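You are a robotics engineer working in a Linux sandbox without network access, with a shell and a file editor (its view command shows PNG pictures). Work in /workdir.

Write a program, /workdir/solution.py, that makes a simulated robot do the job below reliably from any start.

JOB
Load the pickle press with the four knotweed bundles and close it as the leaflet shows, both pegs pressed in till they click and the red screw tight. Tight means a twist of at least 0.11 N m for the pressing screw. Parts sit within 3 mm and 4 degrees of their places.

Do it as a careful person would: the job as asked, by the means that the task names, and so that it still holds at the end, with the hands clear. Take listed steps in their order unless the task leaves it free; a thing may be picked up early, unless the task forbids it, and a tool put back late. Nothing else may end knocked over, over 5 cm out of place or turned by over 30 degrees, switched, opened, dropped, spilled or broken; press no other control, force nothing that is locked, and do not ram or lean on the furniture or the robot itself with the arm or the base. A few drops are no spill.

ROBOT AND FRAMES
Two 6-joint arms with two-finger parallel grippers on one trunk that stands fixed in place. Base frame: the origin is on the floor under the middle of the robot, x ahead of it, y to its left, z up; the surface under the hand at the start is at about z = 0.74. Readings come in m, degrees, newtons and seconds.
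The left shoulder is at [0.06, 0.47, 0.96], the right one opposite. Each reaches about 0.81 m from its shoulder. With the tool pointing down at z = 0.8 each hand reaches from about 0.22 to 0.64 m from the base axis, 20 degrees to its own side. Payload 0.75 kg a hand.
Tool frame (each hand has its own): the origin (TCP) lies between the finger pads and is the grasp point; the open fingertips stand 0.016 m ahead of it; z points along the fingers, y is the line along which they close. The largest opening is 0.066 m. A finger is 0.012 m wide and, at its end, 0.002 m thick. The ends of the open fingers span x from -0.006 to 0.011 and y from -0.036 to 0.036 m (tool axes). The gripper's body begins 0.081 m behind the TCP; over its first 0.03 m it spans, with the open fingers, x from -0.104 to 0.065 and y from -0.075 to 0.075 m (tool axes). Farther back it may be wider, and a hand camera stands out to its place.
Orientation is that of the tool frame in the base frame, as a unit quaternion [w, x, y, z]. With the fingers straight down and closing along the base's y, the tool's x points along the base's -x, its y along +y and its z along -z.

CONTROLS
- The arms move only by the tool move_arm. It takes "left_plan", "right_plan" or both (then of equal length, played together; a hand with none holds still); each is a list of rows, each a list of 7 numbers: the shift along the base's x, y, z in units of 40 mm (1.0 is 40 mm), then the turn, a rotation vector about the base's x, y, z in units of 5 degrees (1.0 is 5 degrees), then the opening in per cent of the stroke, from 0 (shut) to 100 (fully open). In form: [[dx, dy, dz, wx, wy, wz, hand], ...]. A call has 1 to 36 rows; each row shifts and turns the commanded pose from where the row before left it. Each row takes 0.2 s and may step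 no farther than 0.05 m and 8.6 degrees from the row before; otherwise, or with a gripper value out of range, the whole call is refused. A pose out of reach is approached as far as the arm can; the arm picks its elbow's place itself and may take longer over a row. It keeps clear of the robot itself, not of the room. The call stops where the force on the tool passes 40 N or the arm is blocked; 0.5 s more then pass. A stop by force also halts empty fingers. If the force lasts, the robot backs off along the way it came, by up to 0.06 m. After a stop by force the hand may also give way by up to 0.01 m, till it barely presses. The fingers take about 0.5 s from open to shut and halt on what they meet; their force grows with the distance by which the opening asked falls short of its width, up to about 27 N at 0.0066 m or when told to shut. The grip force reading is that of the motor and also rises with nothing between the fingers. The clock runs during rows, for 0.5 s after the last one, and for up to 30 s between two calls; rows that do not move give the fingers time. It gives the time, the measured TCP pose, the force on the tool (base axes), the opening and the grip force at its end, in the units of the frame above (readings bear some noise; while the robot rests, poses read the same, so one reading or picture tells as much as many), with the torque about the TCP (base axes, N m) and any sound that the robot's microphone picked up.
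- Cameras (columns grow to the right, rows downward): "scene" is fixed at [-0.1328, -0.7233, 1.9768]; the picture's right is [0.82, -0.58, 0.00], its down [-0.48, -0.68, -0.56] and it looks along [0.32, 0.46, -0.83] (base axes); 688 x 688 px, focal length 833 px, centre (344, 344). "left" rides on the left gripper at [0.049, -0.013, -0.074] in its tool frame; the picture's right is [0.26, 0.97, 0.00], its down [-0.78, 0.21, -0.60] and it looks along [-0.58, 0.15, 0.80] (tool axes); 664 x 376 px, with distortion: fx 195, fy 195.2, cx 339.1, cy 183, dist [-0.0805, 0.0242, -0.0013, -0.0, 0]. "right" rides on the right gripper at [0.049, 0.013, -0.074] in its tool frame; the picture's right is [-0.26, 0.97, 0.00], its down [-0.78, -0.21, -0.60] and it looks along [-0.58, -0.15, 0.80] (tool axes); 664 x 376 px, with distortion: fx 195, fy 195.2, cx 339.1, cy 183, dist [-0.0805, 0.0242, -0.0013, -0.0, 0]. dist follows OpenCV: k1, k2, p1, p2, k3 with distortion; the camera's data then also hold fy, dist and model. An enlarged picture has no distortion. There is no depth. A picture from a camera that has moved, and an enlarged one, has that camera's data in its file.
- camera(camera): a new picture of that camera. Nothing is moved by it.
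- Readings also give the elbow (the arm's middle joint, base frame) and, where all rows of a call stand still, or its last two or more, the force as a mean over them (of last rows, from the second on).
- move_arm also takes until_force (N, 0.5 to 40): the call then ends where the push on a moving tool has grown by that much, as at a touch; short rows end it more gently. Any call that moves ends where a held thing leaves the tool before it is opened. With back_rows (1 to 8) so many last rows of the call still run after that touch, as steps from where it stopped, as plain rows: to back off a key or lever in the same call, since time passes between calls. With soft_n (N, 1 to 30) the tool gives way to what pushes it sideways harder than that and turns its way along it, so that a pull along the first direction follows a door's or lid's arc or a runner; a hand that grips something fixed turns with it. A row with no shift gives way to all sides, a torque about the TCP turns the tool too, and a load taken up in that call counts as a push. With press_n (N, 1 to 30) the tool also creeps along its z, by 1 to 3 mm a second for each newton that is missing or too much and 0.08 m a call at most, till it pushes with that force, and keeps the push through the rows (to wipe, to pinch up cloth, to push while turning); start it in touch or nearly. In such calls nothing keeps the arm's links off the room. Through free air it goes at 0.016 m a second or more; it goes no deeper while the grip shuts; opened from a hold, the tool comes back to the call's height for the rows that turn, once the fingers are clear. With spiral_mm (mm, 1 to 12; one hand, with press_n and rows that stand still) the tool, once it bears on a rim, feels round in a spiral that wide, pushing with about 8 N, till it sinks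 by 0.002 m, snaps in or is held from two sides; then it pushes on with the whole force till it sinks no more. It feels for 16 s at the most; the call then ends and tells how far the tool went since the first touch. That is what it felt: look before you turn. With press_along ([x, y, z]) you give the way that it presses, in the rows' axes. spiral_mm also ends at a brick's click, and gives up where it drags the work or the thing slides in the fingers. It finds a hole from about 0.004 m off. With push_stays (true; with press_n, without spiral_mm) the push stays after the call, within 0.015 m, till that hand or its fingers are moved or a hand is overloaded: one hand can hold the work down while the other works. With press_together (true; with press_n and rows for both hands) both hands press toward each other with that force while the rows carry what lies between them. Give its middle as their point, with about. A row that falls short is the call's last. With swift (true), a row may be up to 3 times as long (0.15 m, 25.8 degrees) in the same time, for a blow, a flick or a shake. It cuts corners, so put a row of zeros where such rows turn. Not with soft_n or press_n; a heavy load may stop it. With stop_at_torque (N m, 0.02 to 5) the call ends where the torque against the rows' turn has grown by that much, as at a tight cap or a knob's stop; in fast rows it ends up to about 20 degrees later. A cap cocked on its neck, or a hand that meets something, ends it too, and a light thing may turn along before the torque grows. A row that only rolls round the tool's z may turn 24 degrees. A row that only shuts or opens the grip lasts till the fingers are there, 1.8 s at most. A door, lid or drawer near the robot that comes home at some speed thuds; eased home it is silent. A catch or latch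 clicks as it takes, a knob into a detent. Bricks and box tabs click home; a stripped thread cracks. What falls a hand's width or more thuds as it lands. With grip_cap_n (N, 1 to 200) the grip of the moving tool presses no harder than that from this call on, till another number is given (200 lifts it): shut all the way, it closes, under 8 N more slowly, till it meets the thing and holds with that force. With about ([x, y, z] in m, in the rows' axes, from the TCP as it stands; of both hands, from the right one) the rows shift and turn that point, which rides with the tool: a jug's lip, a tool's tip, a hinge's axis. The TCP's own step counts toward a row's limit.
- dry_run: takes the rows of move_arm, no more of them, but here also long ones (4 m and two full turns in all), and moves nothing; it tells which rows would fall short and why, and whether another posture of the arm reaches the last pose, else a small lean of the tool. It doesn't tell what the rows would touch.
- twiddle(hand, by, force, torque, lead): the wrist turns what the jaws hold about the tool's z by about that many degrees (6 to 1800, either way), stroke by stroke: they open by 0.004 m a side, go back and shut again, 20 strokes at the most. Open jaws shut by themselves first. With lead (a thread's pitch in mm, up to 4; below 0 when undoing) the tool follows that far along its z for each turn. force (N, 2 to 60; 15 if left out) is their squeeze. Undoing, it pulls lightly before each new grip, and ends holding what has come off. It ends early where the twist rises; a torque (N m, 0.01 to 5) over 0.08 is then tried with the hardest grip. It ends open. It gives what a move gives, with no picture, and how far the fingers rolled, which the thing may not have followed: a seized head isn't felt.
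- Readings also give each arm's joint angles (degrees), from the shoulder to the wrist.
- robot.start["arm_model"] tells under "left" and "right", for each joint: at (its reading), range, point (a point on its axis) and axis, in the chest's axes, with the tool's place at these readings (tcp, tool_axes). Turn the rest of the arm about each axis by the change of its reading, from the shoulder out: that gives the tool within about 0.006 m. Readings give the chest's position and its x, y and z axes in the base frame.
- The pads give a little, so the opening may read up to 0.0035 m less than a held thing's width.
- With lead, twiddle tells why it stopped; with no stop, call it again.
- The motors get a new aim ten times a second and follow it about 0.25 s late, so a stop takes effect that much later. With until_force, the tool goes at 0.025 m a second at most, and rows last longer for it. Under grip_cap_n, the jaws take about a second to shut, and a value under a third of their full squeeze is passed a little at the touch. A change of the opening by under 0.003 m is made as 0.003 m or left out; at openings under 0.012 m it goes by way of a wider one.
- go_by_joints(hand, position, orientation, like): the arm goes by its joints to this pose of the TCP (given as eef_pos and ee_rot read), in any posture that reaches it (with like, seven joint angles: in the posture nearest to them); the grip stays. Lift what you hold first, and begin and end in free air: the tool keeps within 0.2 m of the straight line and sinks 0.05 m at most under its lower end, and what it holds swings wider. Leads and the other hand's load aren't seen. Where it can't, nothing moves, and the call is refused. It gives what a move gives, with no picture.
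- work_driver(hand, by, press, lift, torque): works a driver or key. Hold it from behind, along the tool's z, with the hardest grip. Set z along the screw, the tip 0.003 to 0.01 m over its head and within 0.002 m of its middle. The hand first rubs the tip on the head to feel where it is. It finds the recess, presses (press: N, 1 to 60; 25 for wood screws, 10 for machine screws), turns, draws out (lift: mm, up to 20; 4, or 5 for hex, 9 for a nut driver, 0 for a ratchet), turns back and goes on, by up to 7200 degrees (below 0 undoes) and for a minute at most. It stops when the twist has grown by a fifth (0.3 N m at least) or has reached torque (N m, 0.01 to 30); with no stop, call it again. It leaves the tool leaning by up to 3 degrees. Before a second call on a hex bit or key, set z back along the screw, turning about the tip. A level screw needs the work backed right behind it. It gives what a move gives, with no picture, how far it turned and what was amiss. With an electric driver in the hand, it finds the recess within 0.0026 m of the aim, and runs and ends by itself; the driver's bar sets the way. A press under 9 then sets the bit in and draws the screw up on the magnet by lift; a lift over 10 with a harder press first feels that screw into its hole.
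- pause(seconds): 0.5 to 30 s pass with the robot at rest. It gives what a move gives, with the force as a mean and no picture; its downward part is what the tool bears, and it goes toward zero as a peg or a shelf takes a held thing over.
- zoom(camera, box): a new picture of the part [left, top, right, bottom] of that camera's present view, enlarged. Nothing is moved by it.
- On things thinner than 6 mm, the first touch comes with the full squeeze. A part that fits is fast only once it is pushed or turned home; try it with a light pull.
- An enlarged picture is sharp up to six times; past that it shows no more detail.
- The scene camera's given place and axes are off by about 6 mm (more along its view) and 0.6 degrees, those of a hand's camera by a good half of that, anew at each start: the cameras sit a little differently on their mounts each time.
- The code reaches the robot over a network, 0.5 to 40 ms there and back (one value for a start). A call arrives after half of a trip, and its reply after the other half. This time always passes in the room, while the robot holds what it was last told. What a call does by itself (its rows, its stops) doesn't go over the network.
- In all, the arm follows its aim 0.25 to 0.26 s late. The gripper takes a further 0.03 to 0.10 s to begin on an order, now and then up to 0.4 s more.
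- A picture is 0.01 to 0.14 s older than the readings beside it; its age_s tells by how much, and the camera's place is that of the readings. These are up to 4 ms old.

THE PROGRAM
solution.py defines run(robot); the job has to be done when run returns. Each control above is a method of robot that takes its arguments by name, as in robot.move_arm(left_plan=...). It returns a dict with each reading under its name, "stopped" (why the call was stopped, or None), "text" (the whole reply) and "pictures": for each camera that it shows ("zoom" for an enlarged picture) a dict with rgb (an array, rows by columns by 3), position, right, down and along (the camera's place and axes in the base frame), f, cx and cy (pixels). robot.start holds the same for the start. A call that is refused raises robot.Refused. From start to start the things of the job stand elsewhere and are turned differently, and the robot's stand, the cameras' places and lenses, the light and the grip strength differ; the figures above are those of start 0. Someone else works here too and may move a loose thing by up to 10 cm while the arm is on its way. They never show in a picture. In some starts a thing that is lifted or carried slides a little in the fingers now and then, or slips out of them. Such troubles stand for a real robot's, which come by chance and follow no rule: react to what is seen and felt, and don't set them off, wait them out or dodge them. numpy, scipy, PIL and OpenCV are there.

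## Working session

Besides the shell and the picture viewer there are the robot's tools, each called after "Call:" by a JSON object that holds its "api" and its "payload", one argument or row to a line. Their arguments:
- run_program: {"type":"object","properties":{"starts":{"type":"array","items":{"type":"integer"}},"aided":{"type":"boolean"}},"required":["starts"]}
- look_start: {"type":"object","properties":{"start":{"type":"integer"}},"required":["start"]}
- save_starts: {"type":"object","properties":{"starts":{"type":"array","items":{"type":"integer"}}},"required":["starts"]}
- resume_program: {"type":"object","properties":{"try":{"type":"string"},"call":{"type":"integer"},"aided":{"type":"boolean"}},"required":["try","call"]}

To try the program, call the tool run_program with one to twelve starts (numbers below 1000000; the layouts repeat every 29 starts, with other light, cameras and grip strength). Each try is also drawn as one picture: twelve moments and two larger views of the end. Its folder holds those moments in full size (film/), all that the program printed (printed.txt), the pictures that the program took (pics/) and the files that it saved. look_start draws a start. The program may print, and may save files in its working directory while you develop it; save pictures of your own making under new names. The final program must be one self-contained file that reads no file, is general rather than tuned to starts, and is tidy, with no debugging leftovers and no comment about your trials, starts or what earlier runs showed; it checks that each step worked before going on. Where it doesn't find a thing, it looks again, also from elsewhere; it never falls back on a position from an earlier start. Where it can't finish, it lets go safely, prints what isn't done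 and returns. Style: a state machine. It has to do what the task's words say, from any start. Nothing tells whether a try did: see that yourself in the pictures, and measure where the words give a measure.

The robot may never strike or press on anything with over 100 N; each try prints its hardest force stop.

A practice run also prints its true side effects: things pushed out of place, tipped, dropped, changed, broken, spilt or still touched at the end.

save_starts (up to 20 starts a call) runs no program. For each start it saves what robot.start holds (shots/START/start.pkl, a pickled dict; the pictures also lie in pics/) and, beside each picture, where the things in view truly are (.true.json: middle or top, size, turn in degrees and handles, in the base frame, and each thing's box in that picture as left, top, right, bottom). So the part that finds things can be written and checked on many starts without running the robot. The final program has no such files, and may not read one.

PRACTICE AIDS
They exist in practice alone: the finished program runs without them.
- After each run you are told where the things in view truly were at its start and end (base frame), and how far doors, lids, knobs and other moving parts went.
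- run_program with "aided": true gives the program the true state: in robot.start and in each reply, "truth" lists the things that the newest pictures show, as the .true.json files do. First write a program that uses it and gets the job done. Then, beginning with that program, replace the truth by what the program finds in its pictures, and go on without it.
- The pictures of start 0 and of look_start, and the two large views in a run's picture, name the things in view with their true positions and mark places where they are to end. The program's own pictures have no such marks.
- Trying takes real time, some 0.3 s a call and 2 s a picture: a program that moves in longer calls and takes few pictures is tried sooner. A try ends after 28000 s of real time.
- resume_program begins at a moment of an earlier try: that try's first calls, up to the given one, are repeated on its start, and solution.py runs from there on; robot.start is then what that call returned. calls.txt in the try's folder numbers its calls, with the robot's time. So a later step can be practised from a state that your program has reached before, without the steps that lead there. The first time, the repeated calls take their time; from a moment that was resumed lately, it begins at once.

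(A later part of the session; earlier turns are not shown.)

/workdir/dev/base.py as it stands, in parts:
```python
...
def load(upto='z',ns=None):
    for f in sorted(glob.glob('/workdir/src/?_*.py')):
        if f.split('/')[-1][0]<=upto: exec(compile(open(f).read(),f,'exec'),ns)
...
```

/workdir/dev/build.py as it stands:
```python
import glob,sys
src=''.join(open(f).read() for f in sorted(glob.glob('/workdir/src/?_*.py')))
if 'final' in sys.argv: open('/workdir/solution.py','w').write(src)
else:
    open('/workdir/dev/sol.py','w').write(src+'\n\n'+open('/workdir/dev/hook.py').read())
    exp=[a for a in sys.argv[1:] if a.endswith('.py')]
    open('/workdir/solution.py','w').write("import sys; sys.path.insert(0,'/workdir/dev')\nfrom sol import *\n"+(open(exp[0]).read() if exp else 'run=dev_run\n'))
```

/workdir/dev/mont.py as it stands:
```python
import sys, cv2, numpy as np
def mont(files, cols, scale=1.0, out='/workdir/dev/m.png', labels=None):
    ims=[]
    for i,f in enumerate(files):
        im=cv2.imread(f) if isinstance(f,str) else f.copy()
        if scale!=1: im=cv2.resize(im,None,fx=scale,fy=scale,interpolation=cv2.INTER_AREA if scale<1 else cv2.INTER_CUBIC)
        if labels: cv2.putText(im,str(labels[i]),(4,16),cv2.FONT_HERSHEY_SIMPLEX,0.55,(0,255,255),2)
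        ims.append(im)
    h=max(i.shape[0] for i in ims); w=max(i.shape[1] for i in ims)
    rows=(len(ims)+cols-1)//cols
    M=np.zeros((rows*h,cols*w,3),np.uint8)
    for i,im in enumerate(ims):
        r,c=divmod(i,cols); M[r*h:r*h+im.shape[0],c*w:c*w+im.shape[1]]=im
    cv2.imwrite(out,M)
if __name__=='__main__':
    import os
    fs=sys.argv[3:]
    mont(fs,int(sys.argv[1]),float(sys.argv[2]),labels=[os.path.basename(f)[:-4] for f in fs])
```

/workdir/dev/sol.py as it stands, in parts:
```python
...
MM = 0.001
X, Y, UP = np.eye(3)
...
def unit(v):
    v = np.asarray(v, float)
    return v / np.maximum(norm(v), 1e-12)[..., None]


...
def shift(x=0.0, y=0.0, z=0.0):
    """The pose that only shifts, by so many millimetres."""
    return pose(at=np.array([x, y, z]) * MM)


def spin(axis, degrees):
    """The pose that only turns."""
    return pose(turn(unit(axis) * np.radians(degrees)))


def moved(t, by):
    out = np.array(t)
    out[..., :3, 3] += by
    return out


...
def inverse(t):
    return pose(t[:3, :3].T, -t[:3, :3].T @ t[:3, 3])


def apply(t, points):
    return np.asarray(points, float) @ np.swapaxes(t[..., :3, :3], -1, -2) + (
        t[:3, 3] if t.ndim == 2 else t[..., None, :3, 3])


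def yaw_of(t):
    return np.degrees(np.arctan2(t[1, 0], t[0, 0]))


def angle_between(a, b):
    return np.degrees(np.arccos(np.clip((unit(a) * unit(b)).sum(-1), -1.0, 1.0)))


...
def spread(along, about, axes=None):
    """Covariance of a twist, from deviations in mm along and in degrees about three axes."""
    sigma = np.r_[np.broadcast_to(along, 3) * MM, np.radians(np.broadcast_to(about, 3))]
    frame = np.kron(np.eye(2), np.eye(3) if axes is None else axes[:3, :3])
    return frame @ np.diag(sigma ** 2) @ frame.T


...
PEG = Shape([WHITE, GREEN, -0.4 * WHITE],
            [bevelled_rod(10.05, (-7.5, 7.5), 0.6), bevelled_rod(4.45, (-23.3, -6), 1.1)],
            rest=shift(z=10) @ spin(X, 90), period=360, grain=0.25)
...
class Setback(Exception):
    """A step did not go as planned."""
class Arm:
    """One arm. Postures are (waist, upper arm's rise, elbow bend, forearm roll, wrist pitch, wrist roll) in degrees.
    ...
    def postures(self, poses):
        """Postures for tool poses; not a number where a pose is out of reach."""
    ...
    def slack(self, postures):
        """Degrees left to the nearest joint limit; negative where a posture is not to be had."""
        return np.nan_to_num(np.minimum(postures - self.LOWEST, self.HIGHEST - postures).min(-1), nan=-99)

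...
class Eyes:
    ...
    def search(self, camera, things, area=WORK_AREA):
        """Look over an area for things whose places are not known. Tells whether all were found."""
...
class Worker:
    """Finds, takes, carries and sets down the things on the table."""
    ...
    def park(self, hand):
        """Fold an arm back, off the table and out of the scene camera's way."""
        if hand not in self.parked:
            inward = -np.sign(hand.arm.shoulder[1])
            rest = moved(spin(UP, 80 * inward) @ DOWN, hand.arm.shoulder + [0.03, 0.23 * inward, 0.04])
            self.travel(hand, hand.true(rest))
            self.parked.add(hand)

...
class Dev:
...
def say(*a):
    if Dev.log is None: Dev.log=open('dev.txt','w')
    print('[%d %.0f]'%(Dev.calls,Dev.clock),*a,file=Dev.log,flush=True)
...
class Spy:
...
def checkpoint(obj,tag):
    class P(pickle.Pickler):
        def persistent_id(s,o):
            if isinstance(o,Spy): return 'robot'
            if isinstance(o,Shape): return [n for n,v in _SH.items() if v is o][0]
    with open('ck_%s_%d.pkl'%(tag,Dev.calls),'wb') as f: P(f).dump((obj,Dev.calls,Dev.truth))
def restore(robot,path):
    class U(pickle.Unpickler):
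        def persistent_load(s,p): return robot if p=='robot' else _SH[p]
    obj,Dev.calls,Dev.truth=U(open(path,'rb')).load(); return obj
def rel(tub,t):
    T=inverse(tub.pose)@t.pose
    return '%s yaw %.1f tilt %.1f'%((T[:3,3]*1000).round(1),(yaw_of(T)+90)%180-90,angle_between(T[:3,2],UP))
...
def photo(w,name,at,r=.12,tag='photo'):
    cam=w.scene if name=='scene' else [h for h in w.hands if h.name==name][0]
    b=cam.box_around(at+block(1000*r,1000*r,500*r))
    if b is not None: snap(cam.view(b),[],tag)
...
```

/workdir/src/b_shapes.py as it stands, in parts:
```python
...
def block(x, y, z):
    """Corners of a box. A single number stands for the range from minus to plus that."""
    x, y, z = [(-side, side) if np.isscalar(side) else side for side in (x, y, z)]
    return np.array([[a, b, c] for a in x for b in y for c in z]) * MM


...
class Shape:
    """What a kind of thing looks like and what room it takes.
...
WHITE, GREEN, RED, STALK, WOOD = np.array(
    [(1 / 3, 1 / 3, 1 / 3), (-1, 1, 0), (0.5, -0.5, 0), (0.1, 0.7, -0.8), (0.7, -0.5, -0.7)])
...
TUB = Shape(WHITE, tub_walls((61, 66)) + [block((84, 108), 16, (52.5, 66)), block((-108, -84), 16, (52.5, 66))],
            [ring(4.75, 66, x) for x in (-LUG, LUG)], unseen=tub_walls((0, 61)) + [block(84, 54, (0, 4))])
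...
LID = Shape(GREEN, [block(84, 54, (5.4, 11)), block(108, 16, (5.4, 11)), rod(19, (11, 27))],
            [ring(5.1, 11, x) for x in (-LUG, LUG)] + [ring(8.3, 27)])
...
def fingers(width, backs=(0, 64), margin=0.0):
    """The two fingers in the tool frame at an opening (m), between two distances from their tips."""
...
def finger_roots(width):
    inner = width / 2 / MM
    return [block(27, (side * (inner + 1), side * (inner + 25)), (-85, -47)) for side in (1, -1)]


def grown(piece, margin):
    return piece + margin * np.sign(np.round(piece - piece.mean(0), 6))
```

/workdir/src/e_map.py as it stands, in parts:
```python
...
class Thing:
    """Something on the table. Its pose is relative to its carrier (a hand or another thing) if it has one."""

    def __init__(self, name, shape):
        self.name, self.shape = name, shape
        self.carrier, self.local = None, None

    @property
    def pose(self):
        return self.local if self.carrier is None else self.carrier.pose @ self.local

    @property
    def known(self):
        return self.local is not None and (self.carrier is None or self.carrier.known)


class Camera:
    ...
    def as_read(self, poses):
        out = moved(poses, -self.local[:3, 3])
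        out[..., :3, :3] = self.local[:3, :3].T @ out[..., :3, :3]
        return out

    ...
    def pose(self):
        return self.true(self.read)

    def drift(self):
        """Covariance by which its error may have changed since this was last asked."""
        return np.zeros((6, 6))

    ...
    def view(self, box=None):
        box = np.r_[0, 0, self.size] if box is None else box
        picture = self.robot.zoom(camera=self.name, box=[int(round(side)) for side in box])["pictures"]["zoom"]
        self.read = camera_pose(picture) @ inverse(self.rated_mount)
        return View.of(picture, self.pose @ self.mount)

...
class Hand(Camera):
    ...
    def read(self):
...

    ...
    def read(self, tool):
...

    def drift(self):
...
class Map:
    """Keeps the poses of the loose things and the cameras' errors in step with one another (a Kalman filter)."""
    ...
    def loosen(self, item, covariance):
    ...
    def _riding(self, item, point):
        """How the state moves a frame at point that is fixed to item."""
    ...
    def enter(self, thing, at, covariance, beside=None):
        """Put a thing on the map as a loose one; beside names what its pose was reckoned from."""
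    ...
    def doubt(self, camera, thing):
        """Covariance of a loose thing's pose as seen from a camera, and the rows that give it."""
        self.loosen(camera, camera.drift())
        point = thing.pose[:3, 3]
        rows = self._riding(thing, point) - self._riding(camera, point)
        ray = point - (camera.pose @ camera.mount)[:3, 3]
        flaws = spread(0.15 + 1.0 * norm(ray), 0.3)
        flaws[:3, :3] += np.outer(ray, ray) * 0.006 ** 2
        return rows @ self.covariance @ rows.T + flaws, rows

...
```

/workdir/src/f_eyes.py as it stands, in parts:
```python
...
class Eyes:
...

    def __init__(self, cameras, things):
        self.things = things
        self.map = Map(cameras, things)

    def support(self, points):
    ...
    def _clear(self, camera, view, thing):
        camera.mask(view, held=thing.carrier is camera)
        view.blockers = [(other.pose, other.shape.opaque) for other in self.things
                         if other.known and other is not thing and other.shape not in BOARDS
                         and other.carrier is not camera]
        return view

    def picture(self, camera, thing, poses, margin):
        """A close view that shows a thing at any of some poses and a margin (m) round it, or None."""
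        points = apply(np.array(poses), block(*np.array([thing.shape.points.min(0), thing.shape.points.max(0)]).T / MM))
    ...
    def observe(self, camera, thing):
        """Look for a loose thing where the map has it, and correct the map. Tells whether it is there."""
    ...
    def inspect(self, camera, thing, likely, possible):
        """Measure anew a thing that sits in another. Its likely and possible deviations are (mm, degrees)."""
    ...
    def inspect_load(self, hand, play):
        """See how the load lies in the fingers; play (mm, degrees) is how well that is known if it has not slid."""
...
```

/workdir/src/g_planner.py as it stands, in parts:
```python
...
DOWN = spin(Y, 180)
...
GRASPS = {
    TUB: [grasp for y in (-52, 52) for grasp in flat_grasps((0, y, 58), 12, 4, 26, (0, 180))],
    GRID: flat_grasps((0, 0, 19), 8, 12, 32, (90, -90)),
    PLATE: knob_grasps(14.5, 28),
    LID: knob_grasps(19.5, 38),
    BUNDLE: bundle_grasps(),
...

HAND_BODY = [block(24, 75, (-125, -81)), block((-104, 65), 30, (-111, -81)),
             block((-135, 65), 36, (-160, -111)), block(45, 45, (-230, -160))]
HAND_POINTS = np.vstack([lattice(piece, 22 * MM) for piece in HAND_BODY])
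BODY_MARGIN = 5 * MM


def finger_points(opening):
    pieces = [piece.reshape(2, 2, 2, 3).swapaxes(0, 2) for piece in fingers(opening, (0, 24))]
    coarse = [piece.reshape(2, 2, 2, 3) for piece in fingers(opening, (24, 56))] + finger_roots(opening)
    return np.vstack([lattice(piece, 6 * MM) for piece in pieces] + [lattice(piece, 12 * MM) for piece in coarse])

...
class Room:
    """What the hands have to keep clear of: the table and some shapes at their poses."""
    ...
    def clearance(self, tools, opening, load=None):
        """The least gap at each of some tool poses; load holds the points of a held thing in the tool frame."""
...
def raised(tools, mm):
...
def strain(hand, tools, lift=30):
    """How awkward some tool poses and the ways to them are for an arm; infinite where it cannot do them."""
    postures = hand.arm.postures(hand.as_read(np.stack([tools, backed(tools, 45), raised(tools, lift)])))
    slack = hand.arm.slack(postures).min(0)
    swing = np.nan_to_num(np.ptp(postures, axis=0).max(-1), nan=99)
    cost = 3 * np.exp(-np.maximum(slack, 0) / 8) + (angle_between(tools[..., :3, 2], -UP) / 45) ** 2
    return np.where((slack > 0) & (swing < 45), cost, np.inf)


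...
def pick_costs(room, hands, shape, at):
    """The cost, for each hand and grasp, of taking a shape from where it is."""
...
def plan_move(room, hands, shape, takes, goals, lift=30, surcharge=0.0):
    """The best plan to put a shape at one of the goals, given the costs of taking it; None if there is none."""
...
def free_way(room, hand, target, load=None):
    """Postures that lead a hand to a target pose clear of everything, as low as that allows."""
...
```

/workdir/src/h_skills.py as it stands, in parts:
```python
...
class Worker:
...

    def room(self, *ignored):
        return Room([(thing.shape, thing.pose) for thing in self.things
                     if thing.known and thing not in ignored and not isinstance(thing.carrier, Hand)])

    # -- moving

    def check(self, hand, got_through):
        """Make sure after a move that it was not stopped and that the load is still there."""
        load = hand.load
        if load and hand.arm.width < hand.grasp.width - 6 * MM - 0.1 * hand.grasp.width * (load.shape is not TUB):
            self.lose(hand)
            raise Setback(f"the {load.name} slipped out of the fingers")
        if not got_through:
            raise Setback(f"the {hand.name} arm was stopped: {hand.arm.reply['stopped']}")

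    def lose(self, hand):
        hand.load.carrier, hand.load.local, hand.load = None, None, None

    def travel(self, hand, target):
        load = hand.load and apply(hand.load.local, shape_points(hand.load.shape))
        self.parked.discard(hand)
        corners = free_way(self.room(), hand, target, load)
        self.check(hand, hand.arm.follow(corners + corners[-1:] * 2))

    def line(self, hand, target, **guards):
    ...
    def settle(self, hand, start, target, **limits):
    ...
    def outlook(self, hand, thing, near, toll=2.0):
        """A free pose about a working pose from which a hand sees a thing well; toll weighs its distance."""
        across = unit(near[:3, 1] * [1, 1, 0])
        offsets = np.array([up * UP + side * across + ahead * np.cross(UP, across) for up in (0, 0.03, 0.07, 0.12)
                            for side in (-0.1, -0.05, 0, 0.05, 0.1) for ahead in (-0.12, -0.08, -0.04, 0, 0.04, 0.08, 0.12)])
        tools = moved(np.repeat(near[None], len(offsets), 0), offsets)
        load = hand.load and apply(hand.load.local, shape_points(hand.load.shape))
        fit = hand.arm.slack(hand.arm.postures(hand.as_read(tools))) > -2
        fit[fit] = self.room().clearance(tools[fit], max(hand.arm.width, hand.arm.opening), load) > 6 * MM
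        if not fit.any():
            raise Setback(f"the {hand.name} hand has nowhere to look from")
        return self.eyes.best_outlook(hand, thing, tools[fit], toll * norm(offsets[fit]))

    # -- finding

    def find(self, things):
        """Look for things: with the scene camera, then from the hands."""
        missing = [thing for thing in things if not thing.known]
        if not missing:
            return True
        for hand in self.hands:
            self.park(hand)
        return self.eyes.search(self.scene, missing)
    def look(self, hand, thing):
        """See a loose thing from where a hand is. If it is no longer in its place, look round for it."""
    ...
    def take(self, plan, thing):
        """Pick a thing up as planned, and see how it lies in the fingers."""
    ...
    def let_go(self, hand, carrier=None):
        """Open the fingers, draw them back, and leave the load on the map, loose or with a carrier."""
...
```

View /workdir/dev/m.png

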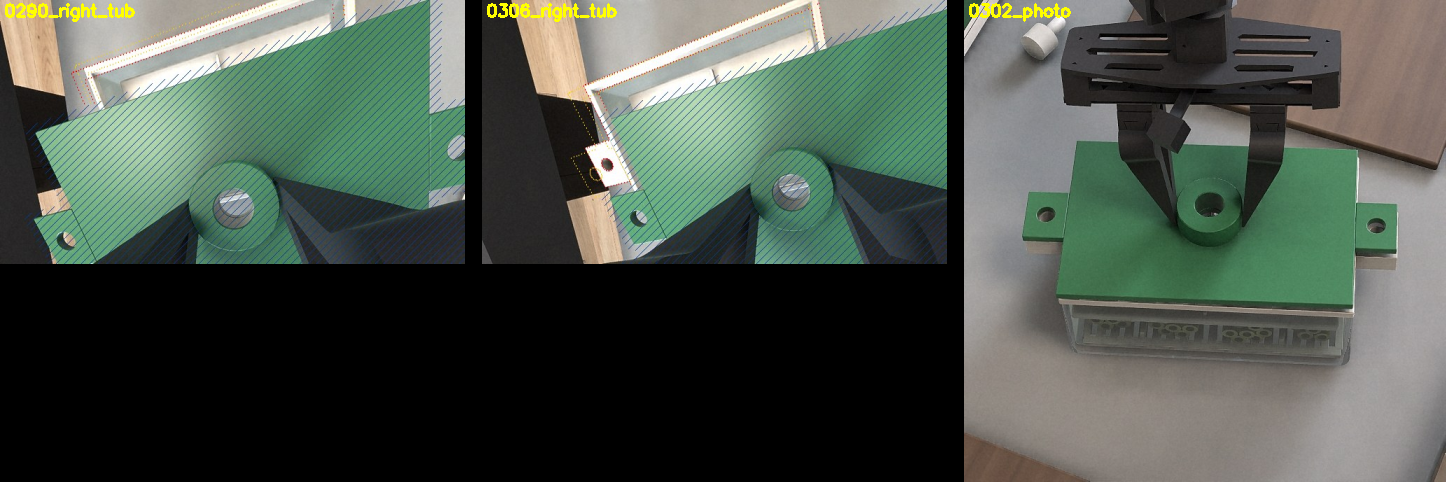

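```bash
cd /workdir; python3 - <<'EOF'
p='/workdir/src/e_map.py'; s=open(p).read()
s=s.replace('''    @property
    def known(self):
        return self.local is not None and (self.carrier is None or self.carrier.known)
''','''    @property
    def known(self):
        return self.local is not None and (self.carrier is None or self.carrier.known)

    @property
    def root(self):
        """The hand or loose thing with which it moves."""
        return self if self.carrier is None else getattr(self.carrier, "root", self.carrier)
''')
s=s.replace('''        """Covariance of a loose thing's pose as seen from a camera, and the rows that give it."""
        self.loosen(camera, camera.drift())
        point = thing.pose[:3, 3]
        rows = self._riding(thing, point) - self._riding(camera, point)
''','''        """Covariance of a thing's pose as seen from a camera, and the rows that give it."""
        for item in (camera, thing.root):
            if isinstance(item, Hand):
                self.loosen(item, item.drift())
        point = thing.pose[:3, 3]
        rows = self._riding(thing.root, point) - self._riding(camera, point)
''')
open(p,'w').write(s)
p='/workdir/src/f_eyes.py'; s=open(p).read()
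s=s.replace('''    def __init__(self, cameras, things):
        self.things = things
        self.map = Map(cameras, things)
''','''    def __init__(self, cameras, things):
        self.cameras, self.things = cameras, things
        self.map = Map(cameras, things)
''')
s=s.replace('''                         and other.carrier is not camera]
        return view
''','''                         and other.carrier is not camera]
        view.blockers += [(hand.pose, hand_shape(hand.arm.width).boxes) for hand in self.cameras
                          if isinstance(hand, Hand) and hand is not camera]
        return view
''')
open(p,'w').write(s)
p='/workdir/src/b_shapes.py'; s=open(p).read()
s=s.replace('''def grown(''','''HAND_BODY = [block(24, 75, (-125, -81)), block((-104, 65), 30, (-111, -81)),
             block((-135, 65), 36, (-160, -111)), block(45, 45, (-230, -160))]


def hand_shape(width):
    stretches = [fingers(width, backs) for backs in ((0, 12), (12, 28), (28, 46), (46, 64))]
    return Shape(-WHITE, HAND_BODY + finger_roots(width) + sum(stretches, []))


def grown(''')
open(p,'w').write(s)
p='/workdir/src/g_planner.py'; s=open(p).read()
s=s.replace('''HAND_BODY = [block(24, 75, (-125, -81)), block((-104, 65), 30, (-111, -81)),
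             block((-135, 65), 36, (-160, -111)), block(45, 45, (-230, -160))]
''','')
open(p,'w').write(s)
p='/workdir/src/h_skills.py'; s=open(p).read()
s=s.replace('''    def room(self, *ignored):
        return Room([(thing.shape, thing.pose) for thing in self.things
                     if thing.known and thing not in ignored and not isinstance(thing.carrier, Hand)])
''','''    def room(self, *ignored):
        """The room for planning with both arms folded away, and without some things."""
        return Room([(thing.shape, thing.pose) for thing in self.things
                     if thing.known and thing not in ignored and not isinstance(thing.root, Hand)])

    def room_for(self, hand):
        """All that is in a hand's way just now."""
        other = self.other(hand)
        room = self.room()
        room.obstacles.append((hand_shape(other.arm.width), other.pose))
        if other.load:
            room.obstacles.append((other.load.shape, other.load.pose))
        return room

    def other(self, hand):
        return self.hands[1 - self.hands.index(hand)]
''')
s=s.replace("free_way(self.room(), hand","free_way(self.room_for(hand), hand").replace("fit[fit] = self.room().clearance","fit[fit] = self.room_for(hand).clearance")
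s=s.replace('''    # -- finding
''','''    def watch(self, hand, point):
        """Bring a free hand's camera to bear on a point from its own side."""
        bearing = np.degrees(np.arctan2(*(point - hand.arm.shoulder)[1::-1]))
        options = [(abs(swing) / 30 + abs(slope - 40) / 15 + distance / 30,
                    moved(spin(UP, bearing + swing) @ spin(Y, slope + 15 - 90) @ DOWN, point)
                    @ spin(Y, -15) @ shift(z=-distance - 74) @ spin(Y, 15) @ shift(-49, 0, 74))
                   for swing in (-40, -20, 0, 20, 40) for slope in (30, 40, 50) for distance in (190, 220, 260)]
        costs, tools = (np.array(part) for part in zip(*options))
        costs[hand.arm.slack(hand.arm.postures(hand.as_read(tools))) < 0] = np.inf
        costs[self.room_for(hand).clearance(tools, Arm.OPEN) < 0.035] = np.inf
        if np.isinf(costs.min()):
            raise Setback(f"the {hand.name} hand has nowhere to watch from")
        hand.arm.opening = Arm.OPEN
        self.travel(hand, tools[costs.argmin()])

    # -- finding
''')
open(p,'w').write(s)
EOF
cat > dev/x4.py <<'EOF'
def run(robot):
    robot=Spy(robot); w=restore(robot,'/workdir/runs/021_start4/ck_plate_274.pkl'); N=w.N; w.eyes.cameras=[w.scene,*w.hands]
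    t=N['lid']; tub=N['tub']; room=w.room(t); entry=6
    seats=np.array([shift(z=60.6)@spin(UP,a) for a in (0,180)])
    p=plan_move(room,w.hands,t.shape,pick_costs(room,w.hands,t.shape,t.pose),tub.pose@seats,entry+30,np.array([g.cost for g in GRASPS[t.shape]]))
    h=p.hand; seat=inverse(tub.pose)@p.goal; o=w.other(h)
    at=t.pose
    for _ in range(3):
        try: w.take(p,t); break
        except Setback as e:
            say('SETBACK',e); w.map.enter(t,at,spread((8,8,1),(1,1,8))); w.line(h,raised(h.pose,30))
    w.inspect_load(h,.7)
    errs=[(1.2,1.2,1),(-1.2,-1.2,-1),(1.2,-1.2,1),(0,0,0)]
    w.watch(o,apply(tub.pose,UP*.07)); w.look(o,tub)
    for ex,ey,ea in errs:
        E=shift(ex,ey)@spin(UP,ea)
        sx,sy,_=np.sign(-apply(inverse(tub.pose@seat),h.arm.shoulder)); c=shift(79.5*sx,49.5*sy)
        def P(k,o,z): return tub.pose@seat@E@c@shift(o*sx,o*sy,z)@spin(X,-4*sy*k)@spin(Y,2.3*sx*k)@inverse(c)@inverse(t.local)
        w.travel(h,P(0,0,32)); w.inspect_load(h); w.map.loosen(tub,spread((2,2,0),(0,0,1))); w.look(o,tub); w.eyes.observe(o,t)
        w.settle(h,P(1,-2.2,26),P(1,-2.2,14),within=MM,tries=2); w.eyes.observe(o,t); w.settle(h,P(1,-2.2,26),P(1,-2.2,14),within=MM,tries=3)
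        for a in ((1,-2.2,1),(1,2,0),(0,4,-1.5),(0,4,-3)):
            w.line(h,P(*a)); say('held',rel(tub,t))
        photo(w,o.name,t.pose[:3,3],.1); say('TRUE',[(x['centre'],x['yaw'],x['tilt']) for x in Dev.truth[LID]+Dev.truth[TUB]])
        if ex: w.line(h,raised(h.pose,35))
    w.let_go(h,tub); t.local[2,3]=seat[2,3]
    w.travel(h,w.outlook(h,t,h.pose))
    w.eyes.inspect(h,t,((2,2,.7),(1,1,2)),((3,3,3),(3,3,4))); say('PLACED',t.name,rel(tub,t))
    say(Dev.truth[LID]);say(Dev.truth[TUB])
    checkpoint(w,'lid')
EOF
python3 dev/build.py dev/x4.py
```

```text
(no output)
```

Call:
{"api": "resume_program", "payload": {
  "try": "021_start4",
  "call": 274,
  "aided": true
}}

```text
start 4: the program crashed; ended at 478 s after 58 calls; force stops 0; side effects: pickle lid is still touched; picture: runs/026_start4/film.png
truly, at the start (base frame, m): pickle press tub middle [0.409, 0.067, 0.773], turned -143.0 degrees; drain grid middle [0.391, 0.267, 0.761], turned 0.0 degrees; knotweed bundle middle [0.306, 0.415, 0.762], turned 11.0 degrees; knotweed bundle middle [0.364, 0.394, 0.762], turned -2.0 degrees; knotweed bundle middle [0.418, 0.39, 0.762], turned 1.0 degrees; knotweed bundle middle [0.507, 0.439, 0.761], turned 131.0 degrees; pressing plate middle [0.368, -0.116, 0.758], turned 2.0 degrees; pickle press lid middle [0.387, -0.248, 0.761], turned 3.0 degrees; locking peg middle [0.348, -0.361, 0.758], turned -87.0 degrees; locking peg middle [0.539, -0.077, 0.75], turned -104.0 degrees; pressing screw middle [0.337, -0.459, 0.753], turned 33.0 degrees; pickle press board middle [0.386, -0.232, 0.754], turned -87.0 degrees; knotweed bundle board middle [0.391, 0.329, 0.744], turned -90.0 degrees; pickle press leaflet middle [0.679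, 0.041, 0.873], turned -89.0 degrees
truly, at the end (base frame, m): pickle press tub middle [0.363, 0.059, 0.773], turned -162.0 degrees; drain grid middle [0.361, 0.06, 0.757], turned -162.0 degrees; knotweed bundle middle [0.383, 0.065, 0.762], turned 18.0 degrees; knotweed bundle middle [0.306, 0.036, 0.762], turned 19.0 degrees; knotweed bundle middle [0.42, 0.074, 0.762], turned -160.0 degrees; knotweed bundle middle [0.341, 0.053, 0.762], turned -162.0 degrees; pressing plate middle [0.364, 0.06, 0.786], turned 18.0 degrees; pickle press lid middle [0.359, 0.057, 0.819], turned -161.0 degrees; locking peg middle [0.346, -0.361, 0.758], turned -177.0 degrees; locking peg middle [0.539, -0.077, 0.75], turned -104.0 degrees; pressing screw middle [0.337, -0.459, 0.753], turned 33.0 degrees; knotweed bundle board middle [0.391, 0.329, 0.744], turned -90.0 degrees; pickle press board middle [0.386, -0.232, 0.754], turned -87.0 degrees; pickle press leaflet middle [0.679, 0.041, 0.873], turned -89.0 degrees
Traceback (most recent call last):
  File "solution.py", line 24, in run
    w.line(h,P(*a)); say('held',rel(tub,t))
    ~~~~~~^^^^^^^^^
  File "/workdir/dev/sol.py", line 1485, in new
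    r=old(self,*a,**k); after(self,r,*a,**k); return r
  File "/workdir/dev/sol.py", line 1305, in line
    self.check(hand, hand.arm.line(hand.as_read(target), **guards))
                     ~~~~~~~~~~~~~^^^^^^^^^^^^^^^^^^^^^^^^^^^^^^^^
  File "/workdir/dev/sol.py", line 614, in line
    return self.follow(self.straight(self.poses(self.goal), target), **guards)
                       ~~~~~~~~~~~~~^^^^^^^^^^^^^^^^^^^^^^^^^^^^^^^
  File "/workdir/dev/sol.py", line 610, in straight
    raise Setback(f"the {self.side} arm cannot follow the way")
sol.Setback: the right arm cannot follow the way
```

```bash
cd /workdir; sed -n '14,200p' runs/026_start4/dev.txt | grep -v "^.*line"| cut -c1-200;  python3 dev/mont.py 3 0.7 $(ls runs/026_start4/v/*.jpg | grep -v "right\|held" | head -9)
```

```text
[287 415] TOOK lid right yaw lean roll 90 18 0 cost 1.0
[288 415] inhand True [ 0.3  0.1 -0.3 -0.2 -0.2 -0.5]
[289 418] KEY left joints allow a turn about the tool's z of [170.0, -180.0]
[289 418] travel left [0.29 0.15 0.95] q [-54.  86. 116.  -3.  24.   5.] bias [-1.4  3.9 -0.8  0.   0.9  1.9]
[290 418]  measure left tub span 15/3 match 0.61 shown 1.00 surp 2.5 [ 1.8  0.1  0.1  1.7 -0.2 -0. ] err [ 1.2  0.4 -1. ] yaw 0.2
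[292 427] travel right [0.36 0.05 0.86] q [ 56.  26.  35.  11.  72. 121.] bias [-2.1 -5.2 -0.3  1.3  1.9 -3.7]
[293 427] inhand True [ 0.2  0.  -0.3 -0.2 -0.2 -0.5]
[294 427]  measure left tub span 8/3 match 0.74 shown 0.50 surp 1.5 [-1.   3.1  1.  -0.3 -0.   0.1] err [-1.7  3.7 -0.1] yaw 0.3
[295 427]  measure left lid span 15/4 match 0.91 shown 0.93 surp 2.1 [ 2.3  3.4  3.4 -0.1  1.6  1.6] err [-0.8  0.9 -1.2] yaw -0.5
[297 432] settle right lag [-0.1  2.3  7.9] trim [-0.2  1.1  0.3  1.3 -0.8 -0.9]
[298 432]  measure left lid span 6/2 match 0.90 shown 0.93 surp 1.6 [-0.5  1.3  0.  -0.2 -0.   0.1] err [-1.   0.4 -1.5] yaw -0.3
[300 436] settle right lag [-0.  -0.4 -1.5] trim [-0.2  1.5  0.7  1.2 -1.  -0.5]
[301 438] held [-2.7 -2.5 74.1] yaw 0.7 tilt 4.4
[302 439] held [ 0.8  0.5 72. ] yaw 0.3 tilt 4.8
[303 441] held [ 0.5  5.5 63.1] yaw 0.6 tilt 0.3
[304 442] held [ 0.7  6.  62.7] yaw 0.6 tilt 0.3
[305 442] TRUE [([0.36, 0.06, 0.817], -161.0, 4), ([0.361, 0.053, 0.773], -161.0, 0)]
[307 446] travel right [0.36 0.05 0.86] q [ 56.  28.  40.  12.  68. 123.] bias [ 0.6 -1.4  2.4  1.1  3.2 -2.2]
[308 446] inhand True [ 1.1 -0.5 -0.6 -0.7  3.2 -0.1]
[309 446]  measure left tub span 8/3 match 0.67 shown 0.55 surp 0.9 [-0.   1.   1.1 -0.2 -0.1  0.1] err [-1.3  3.7 -0.2] yaw 0.2
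[310 446]  measure left lid span 5/1 match 0.83 shown 0.94 surp 1.5 [ 0.7  0.1  0.2 -0.4  0.1  0. ] err [-1.1  2.5 -1.7] yaw 0.4
[312 451] settle right lag [0.4 0.6 0.7] trim [-0.4  1.5  1.5  1.6 -1.6 -0.7]
[313 451]  measure left lid span 5/1 match 0.91 shown 0.93 surp 1.9 [-0.4  0.4 -0.9 -0.3  0.   0.1] err [-1.5  0.8 -1.2] yaw 0.1
[315 455] settle right lag [ 0.  -0.2 -0.4] trim [-0.3  1.5  1.   1.6 -1.1 -0.7]
[316 457] held [-0.9 -0.5 70.4] yaw -1.3 tilt 4.4
[317 458] held [ 2.2  2.2 69.4] yaw -1.4 tilt 5.1
[318 460] held [ 3.3  3.6 60.1] yaw -0.7 tilt 0.7
[319 461] held [ 3.4  4.  59.5] yaw -0.9 tilt 0.4
[320 461] TRUE [([0.363, 0.06, 0.814], -162.0, 0), ([0.363, 0.059, 0.773], -162.0, 0)]
[322 465] travel right [0.36 0.05 0.86] q [ 57.  26.  34.  10.  73. 123.] bias [ 0.9 -1.2  1.7  0.9  3.2 -2.2]
[323 465] inhand True [ 1.2 -0.4 -0.7 -1.   3.3 -0.3]
[324 465]  measure left tub span 8/3 match 0.74 shown 0.53 surp 2.7 [ 1.3  5.2  0.1 -0.3 -0.1 -0.9] err [-1.5  2.3 -1.2] yaw 0.3
[325 465]  measure left lid span 5/1 match 0.90 shown 0.93 surp 0.6 [ 0.4 -0.7 -0.4 -0.1  0.  -0. ] err [-0.8  1.5 -1.5] yaw -0.1
[327 470] settle right lag [-1.4  2.2  4.7] trim [-0.2  2.2  1.6  1.5 -1.6 -0.7]
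[328 470]  measure left lid span 5/1 match 0.90 shown 0.92 surp 0.8 [-0.3  0.4  0.  -0.1 -0.2  0.2] err [-0.5  1.  -2.2] yaw -0.7
[331 476] settle right lag [0.7 0.3 3.1] trim [-0.2  2.5  2.4  1.4 -2.  -0.6]
[332 478] held [-4.5 -2.3 65.4] yaw 1.0 tilt 4.8
```

View /workdir/dev/m.png

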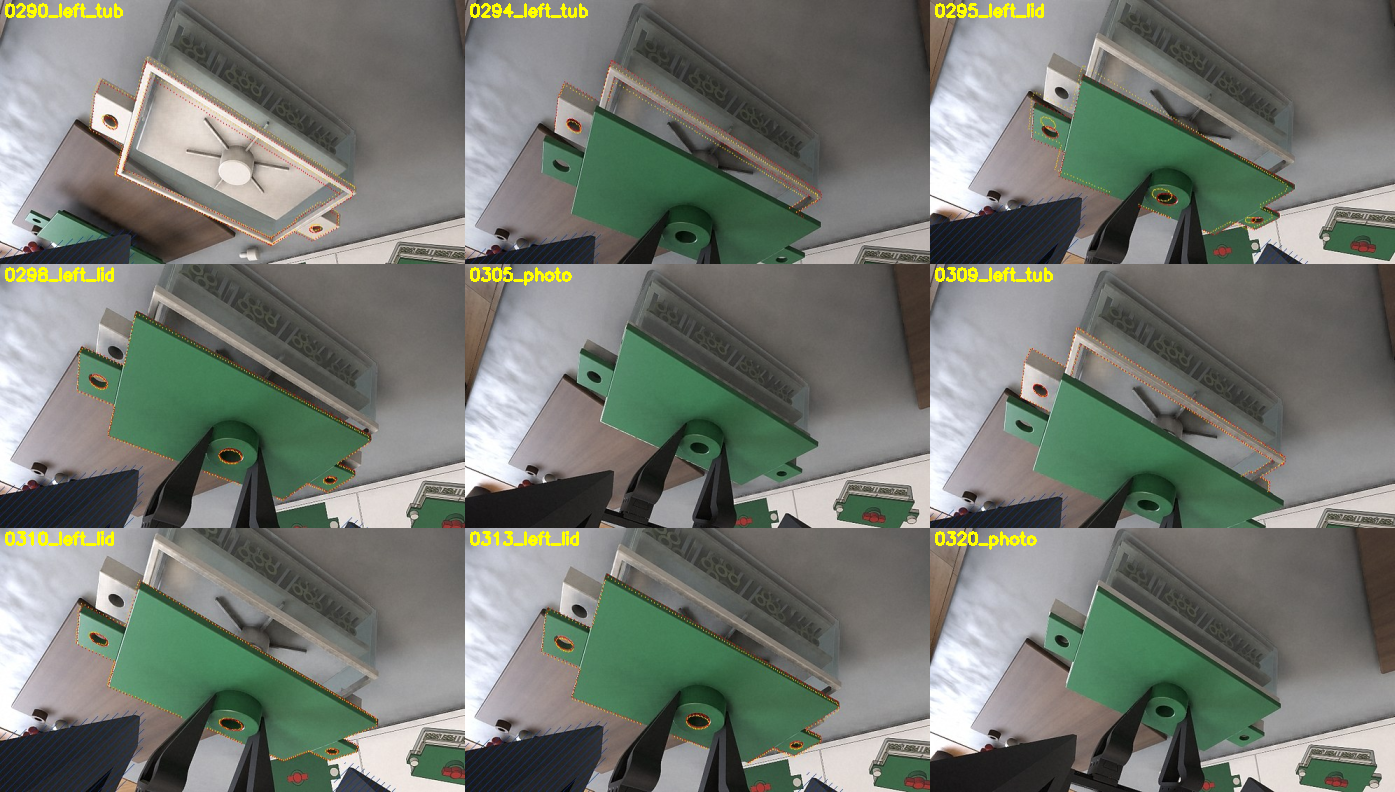

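```bash
cd /workdir
python3 - <<'EOF'
p='/workdir/src/g_planner.py'; s=open(p).read()
s=s.replace('''    cost = 3 * np.exp(-np.maximum(slack, 0) / 8) + (angle_between(tools[..., :3, 2], -UP) / 45) ** 2
''','''    bend = np.nan_to_num(postures[..., 2].min(0))
    cost = (3 * np.exp(-np.maximum(slack, 0) / 8) + 8 * np.exp(-bend / 18)
            + (angle_between(tools[..., :3, 2], -UP) / 45) ** 2)
''')
open(p,'w').write(s)
EOF
cat > dev/x4.py <<'EOF'
def run(robot):
    robot=Spy(robot); w=restore(robot,'/workdir/runs/021_start4/ck_plate_274.pkl'); N=w.N; w.eyes.cameras=[w.scene,*w.hands]
    t=N['lid']; tub=N['tub']; room=w.room(t); entry=6
    seats=np.array([shift(z=60.6)@spin(UP,a) for a in (0,180)])
    p=plan_move(room,w.hands,t.shape,pick_costs(room,w.hands,t.shape,t.pose),tub.pose@seats,entry+30,np.array([g.cost for g in GRASPS[t.shape]]))
    h=p.hand; seat=inverse(tub.pose)@p.goal; o=w.other(h)
    at=t.pose
    for _ in range(3):
        try: w.take(p,t); break
        except Setback as e:
            say('SETBACK',e); w.map.enter(t,at,spread((8,8,1),(1,1,8))); w.line(h,raised(h.pose,30))
    w.inspect_load(h,.7)
    errs=[(1.2,1.2,1),(-1.2,-1.2,-1),(1.2,-1.2,1),(-1.2,1.2,-1),(0,0,0)]
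    w.watch(o,apply(tub.pose,UP*.07))
    for ex,ey,ea in errs:
        w.map.loosen(tub,spread((4,4,0),(0,0,1))); w.look(o,tub)
        E=shift(ex,ey)@spin(UP,ea)
        sx,sy,_=np.sign(-apply(inverse(tub.pose@seat),h.arm.shoulder)); c=shift(79.5*sx,49.5*sy)
        def P(k,o,z): return tub.pose@seat@E@c@shift(o*sx,o*sy,z)@spin(X,-4*sy*k)@spin(Y,2.3*sx*k)@inverse(c)@inverse(t.local)
        w.travel(h,P(1,-3,32)); w.inspect_load(h); w.eyes.observe(o,t)
        w.settle(h,P(1,-3,30),P(1,-3,16),within=MM,tries=2); w.eyes.observe(o,t); w.settle(h,P(1,-3,30),P(1,-3,16),within=MM,tries=3)
        for a in ((1,-3,-4),(1,2,-4),(0,5,-3)):
            w.line(h,P(*a)); say('held',rel(tub,t))
        photo(w,o.name,t.pose[:3,3],.1); say('TRUE',[(x['centre'],x['yaw'],x['tilt']) for x in Dev.truth[LID]+Dev.truth[TUB]])
        if ex: w.line(h,raised(h.pose,35)); w.travel(h,moved(h.pose,.13*unit((h.arm.shoulder-h.pose[:3,3])*[1,1,0])))
    w.let_go(h,tub); t.local[2,3]=seat[2,3]
    w.eyes.inspect(o,t,((2,2,.7),(1,1,2)),((3,3,3),(3,3,4))); say('PLACED',t.name,rel(tub,t))
    say(Dev.truth[LID]);say(Dev.truth[TUB])
    checkpoint(w,'lid')
EOF
python3 dev/build.py dev/x4.py
```

```text
(no output)
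```

Call:
{"api": "resume_program", "payload": {
  "try": "021_start4",
  "call": 274,
  "aided": true
}}

```text
start 4: the program ran to its end; ended at 530 s after 94 calls; force stops 0; side effects: none; picture: runs/027_start4/film.png
truly, at the start (base frame, m): pickle press tub middle [0.409, 0.067, 0.773], turned -143.0 degrees; drain grid middle [0.391, 0.267, 0.761], turned 0.0 degrees; knotweed bundle middle [0.306, 0.415, 0.762], turned 11.0 degrees; knotweed bundle middle [0.364, 0.394, 0.762], turned -2.0 degrees; knotweed bundle middle [0.418, 0.39, 0.762], turned 1.0 degrees; knotweed bundle middle [0.507, 0.439, 0.761], turned 131.0 degrees; pressing plate middle [0.368, -0.116, 0.758], turned 2.0 degrees; pickle press lid middle [0.387, -0.248, 0.761], turned 3.0 degrees; locking peg middle [0.348, -0.361, 0.758], turned -87.0 degrees; locking peg middle [0.539, -0.077, 0.75], turned -104.0 degrees; pressing screw middle [0.337, -0.459, 0.753], turned 33.0 degrees; pickle press board middle [0.386, -0.232, 0.754], turned -87.0 degrees; knotweed bundle board middle [0.391, 0.329, 0.744], turned -90.0 degrees; pickle press leaflet middle [0.679, 0.041, 0.873], turned -89.0 degrees
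truly, at the end (base frame, m): pickle press tub middle [0.37, 0.066, 0.773], turned -159.0 degrees; drain grid middle [0.368, 0.066, 0.757], turned -159.0 degrees; knotweed bundle middle [0.389, 0.073, 0.762], turned 21.0 degrees; knotweed bundle middle [0.314, 0.041, 0.762], turned 22.0 degrees; knotweed bundle middle [0.426, 0.084, 0.762], turned -157.0 degrees; knotweed bundle middle [0.348, 0.059, 0.762], turned -159.0 degrees; pressing plate middle [0.371, 0.067, 0.786], turned 21.0 degrees; pickle press lid middle [0.37, 0.067, 0.813], turned -159.0 degrees; locking peg middle [0.346, -0.361, 0.758], turned -177.0 degrees; locking peg middle [0.539, -0.077, 0.75], turned -104.0 degrees; pressing screw middle [0.337, -0.459, 0.753], turned 33.0 degrees; knotweed bundle board middle [0.391, 0.329, 0.744], turned -90.0 degrees; pickle press leaflet middle [0.679, 0.041, 0.873], turned -89.0 degrees; pickle press board middle [0.386, -0.232, 0.754], turned -87.0 degrees
```

```bash
cd /workdir; sed -n '12,200p' runs/027_start4/dev.txt | grep -v "travel\|settle"| sed 's/line right.*lag/lag/' | cut -c1-150
```

```text
[286 413]  measure right lid span 3/1 match 1.00 shown 0.61 surp 1.2 [-0.   0.2 -0.3  0.1  0.3  0.3] err [ 0.8 -1.1  0.3] yaw 0.4
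[287 414] grip right 0.0 -> 37.4 34.2
[288 416] lag [3.6 1.5 3.8] F [ 2.8  2.2 -4.6] w 37.4
[288 416] TOOK lid right yaw lean roll 60 18 0 cost 1.9
[289 416] inhand True [-0.2  0.1  0.6 -0.4 -0.2 -0.3]
[290 419] KEY left joints allow a turn about the tool's z of [170.0, -180.0]
[291 419]  measure left tub span 19/4 match 0.64 shown 1.00 surp 2.3 [ 1.7  0.2  0.3  1.8 -0.2  0. ] err [ 1.2  0.6 -0.7] yaw 0.2
[294 428] inhand True [ 0.9  0.2  3.1  1.   6.9 -2. ]
[295 428]  measure left lid span 16/4 match 0.88 shown 0.91 surp 1.7 [ 2.  -0.5  0.9 -1.8  0.9  0.9] err [-0.6 -0.1 -0.2] yaw -0.1
[298 433]  measure left lid span 6/2 match 0.93 shown 0.90 surp 1.6 [-0.2  0.8 -0.5 -0.2 -0.1  0.1] err [-1.5 -1.3 -0.5] yaw 0.0
[302 441] lag [-0.2 -0.8 -4.7] F [0.6 0.5 1.4] w 37.4
[302 441] held [-3.5 -3.  67.9] yaw 0.7 tilt 4.2
[303 443] lag [ 0.5  2.1 -3.7] F [ -7.8 -13.4   0.1] w 37.4
[303 443] held [-0.4 -0.8 66.9] yaw 0.8 tilt 4.8
[304 445] lag [ 1.8  0.7 -8.6] F [1.  2.1 3.6] w 37.4
[304 445] held [ 1.9  3.8 66.2] yaw 0.7 tilt 0.2
[305 445] TRUE [([0.363, 0.054, 0.82], -160.0, 4), ([0.365, 0.058, 0.773], -160.0, 0)]
[306 446] lag [0.9 1.6 5.9] F [ 1.2  1.4 -4.8] w 37.4
[308 449]  measure left tub span 13/3 match 0.57 shown 1.00 surp 1.8 [ 3.8  5.5 -0.1  0.3 -0.   0.6] err [-0.8 -2.3 -1.2] yaw -0.4
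[310 451] inhand True [-1.   0.5  2.9  0.8  2.2 -2.1]
[311 451]  measure left lid span 5/1 match 0.77 shown 0.84 surp 1.8 [-0.1 -0.9  0.4  0.2  0.2  0.4] err [-2.4 -1.9 -0.7] yaw -0.3
[314 456]  measure left lid span 5/1 match 0.20 shown 0.88 surp 0.9 [-0.   0.2 -0.6 -0.  -0.   0. ] err [-1.8 -1.7 -0.6] yaw -4.7
[318 464] lag [-2.8 -1.4 -6.4] F [-0.1  0.7  4.5] w 37.1
[318 464] held [ 1.8 -0.9 69.6] yaw -1.6 tilt 4.0
[319 466] lag [-3.9 -0.5 -4.3] F [ -5.2 -10.2   0.7] w 37.1
[319 466] held [ 7.3  2.7 67.6] yaw -1.9 tilt 4.4
[320 468] lag [-2.1 -2.9 -9.3] F [4.4 6.5 3.4] w 37.1
[320 468] held [ 9.6  8.3 67. ] yaw -1.8 tilt 0.6
[321 468] TRUE [([0.373, 0.067, 0.819], -157.0, 4), ([0.365, 0.058, 0.773], -160.0, 0)]
[322 470] lag [-0.5 -0.3  7. ] F [-0.3  1.7 -5.6] w 37.1
[324 472]  measure left tub span 13/3 match 0.57 shown 1.00 surp 0.5 [ 0.1  0.7  0.2  0.2 -0.1  0.2] err [-0.9 -2.3 -0.9] yaw -0.3
[326 474] inhand True [-0.   0.5  4.   2.3  4.2 -7.6]
[327 474]  measure left lid span 5/1 match 0.80 shown 0.86 surp 0.9 [ 0.4 -0.3  0.3  0.2 -0.   0. ] err [-1.4 -0.7 -1.1] yaw -0.1
[330 479]  measure left lid span 5/1 match 0.90 shown 0.88 surp 1.5 [ 0.2  0.7 -0.6  0.1 -0.3 -0.1] err [-1.8 -1.2 -0.6] yaw -0.2
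[334 487] lag [-0.2 -1.2 -2. ] F [3.1 5.5 5.7] w 37.1
[334 487] held [-3.3 -0.2 65.3] yaw 0.8 tilt 4.1
[335 488] lag [-0.7  0.8 -2.7] F [ -6.5 -13.3   0.9] w 37.1
[335 488] held [ 1.3  2.6 66. ] yaw -0.1 tilt 4.6
[336 490] lag [ 0.7  0.2 -2.5] F [4.2 8.2 1.1] w 36.7
[336 490] held [ 3.   6.3 60.1] yaw 0.1 tilt 0.1
[337 490] TRUE [([0.367, 0.062, 0.813], -159.0, 0), ([0.367, 0.061, 0.773], -159.0, 0)]
[338 492] lag [0.3 0.7 5.1] F [ 0.8  0.8 -4.2] w 36.7
[340 494]  measure left tub span 13/3 match 0.59 shown 1.00 surp 1.2 [ 1.7  2.7 -0.1  0.2 -0.   0.8] err [-1.2 -3.  -1.1] yaw -0.5
[342 497] inhand True [-0.1  0.8  3.9  2.4  4.2 -8. ]
[343 497]  measure left lid span 5/1 match 0.75 shown 0.83 surp 2.0 [-0.6 -0.3  0.5 -0.1  0.3  0.5] err [-1.8 -0.1 -0.2] yaw -0.9
[346 501]  measure left lid span 5/1 match 0.89 shown 0.87 surp 1.0 [ 0.1  0.2  0.2 -0.2 -0.   0.3] err [-1.8 -1.4 -0.4] yaw -0.5
[348 505] lag [-0.4 -0.1 -3.5] F [-2.2 -4.7  4.4] w 36.7
[348 505] held [-1.3 -3.9 66.7] yaw -1.1 tilt 4.6
[349 507] lag [ 2.2  0.2 -0.5] F [ -6.8 -11.8  -0.3] w 36.7
[349 507] held [ 1.1  1.4 63.7] yaw -0.9 tilt 5.1
[350 508] lag [ 3.7 -1.2 -2.5] F [1.8 4.8 2. ] w 36.7
[350 508] held [ 3.1  6.  60. ] yaw -1.6 tilt 0.4
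[351 508] TRUE [([0.369, 0.064, 0.813], -159.0, 0), ([0.368, 0.063, 0.773], -159.0, 0)]
[352 510] lag [1.1 1.  8.2] F [ 2.1  2.9 -4.4] w 36.7
[354 512]  measure left tub span 13/3 match 0.61 shown 1.00 surp 0.9 [ 1.7  2.5 -0.1  0.1 -0.1  0.4] err [-0.7 -2.7 -1.2] yaw -0.1
[356 515] inhand True [ -0.7   0.8   3.3   2.4   3.2 -10.4]
[357 515]  measure left lid span 4/1 match 0.76 shown 0.84 surp 1.3 [ 0.3 -0.9 -0.1  0.3  0.1 -0.1] err [-1.5 -1.1 -0.7] yaw 0.1
[359 517]  measure left lid span 4/1 match 0.90 shown 0.86 surp 1.5 [ 0.6  0.2 -0.5  0.2 -0.2 -0.1] err [-1.6 -1.4 -1.1] yaw -0.4
[362 523] lag [-1.1 -0.8 -3.6] F [-1.2 -1.8  1.4] w 36.7
[362 523] held [-1.5 -2.1 66.8] yaw 0.2 tilt 4.3
[363 525] lag [ 1.1 -0.2 -2.2] F [ -8.1 -12.8  -0.4] w 36.7
[363 525] held [ 1.   2.9 65.4] yaw -0.2 tilt 4.8
[364 527] lag [ 2.2  0.1 -2.7] F [2.  6.9 1. ] w 36.7
[364 527] held [ 2.8  5.5 60.3] yaw -0.8 tilt 0.3
[365 527] TRUE [([0.37, 0.067, 0.814], -159.0, 0), ([0.37, 0.066, 0.773], -159.0, 0)]
[366 528] grip right 42.0 -> 41.7 0.0
[367 530] lag [-0.2 -0.8  0.2] F [ 5.7  9.8 -2. ] w 41.7
[368 530]  measure left lid span 8/10 match 0.96 shown 1.00 surp 0.6 [ 1.1 -0.9 -0.4 -0.7 -0.3  1.1] err [-1.  -1.7 -0.4] yaw 0.1
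[368 530] PLACED lid [ 3.5  4.7 60.5] yaw 0.2 tilt 0.8
[368 530] [{'name': 'pickle press lid', 'centre': [0.37, 0.067, 0.813], 'size': [0.216, 0.108, 0.027], 'yaw': -159.0, 'tilt': 0, 'foot_top_z': [0.8, 0
[368 530] [{'name': 'pickle press tub', 'centre': [0.37, 0.066, 0.773], 'size': [0.216, 0.108, 0.066], 'yaw': -159.0, 'tilt': 0, 'foot_top_z': [0.74, 
```

```bash
cd /workdir
cat > dev/x5.py <<'EOF'
def short(r): return [l for l in r['text'].split('\n') if not l.startswith(('left','right','chest','clock'))]
def run(robot):
    robot=Spy(robot); w=restore(robot,'/workdir/runs/027_start4/ck_lid_368.pkl'); N=w.N
    tub,lid=N['tub'],N['lid']
    lid.local=shift(z=60.5)@spin(UP,round(yaw_of(lid.local)/180)*180); w.map.loosen(tub,spread((4,4,0),(0,0,1))); w.look(w.hands[0],lid)
    w.map.enter(N['peg1'],moved(spin(UP,0)@PEG.rest,[.539,-.077,.74]),spread(3,3)); N['peg1'].local=None
    for h in w.hands: w.park(h)
    w.eyes.search(w.scene,[N['peg1']],np.array([[.48,-.14],[.6,-.02]]))
    for t,x in ((N['peg0'],96),(N['peg1'],-96)):
        seats=np.array([shift(x,0,60.5+11+7.5+6)@spin(UP,a) for a in range(0,360,15)])
        room=w.room(t)
        p=plan_move(room,w.hands,PEG,pick_costs(room,w.hands,PEG,t.pose),tub.pose@seats,30,np.array([g.cost for g in GRASPS[PEG]]))
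        if p is None: say('NO PLAN',t.name,t.pose[:3,:].round(2)); continue
        h=p.hand; seat=shift(z=-6)@inverse(tub.pose)@p.goal
        w.take(p,t); w.inspect_load(h,.7)
        tgt=lambda mm=0: raised(tub.pose@seat@inverse(t.local),mm)
        w.travel(h,w.outlook(h,lid,tgt(45))); w.inspect_load(h); w.look(h,lid)
        w.travel(h,tgt(36)); w.settle(h,tgt(36),tgt(23),tries=2); w.inspect_load(h); w.eyes.observe(h,lid)
        w.settle(h,tgt(34),tgt(20))
        for z in (15,11,7,3,0):
            w.line(h,tgt(z)); say('held',rel(tub,t))
        photo(w,h.name,t.pose[:3,3],.03); photo(w,'scene',t.pose[:3,3],.06); say('TRUE',[(x['centre'],x['tilt']) for x in Dev.truth[PEG]+Dev.truth[TUB]])
        checkpoint(w,'pegheld')
        return
EOF
python3 dev/build.py dev/x5.py
```

```text
(no output)
```

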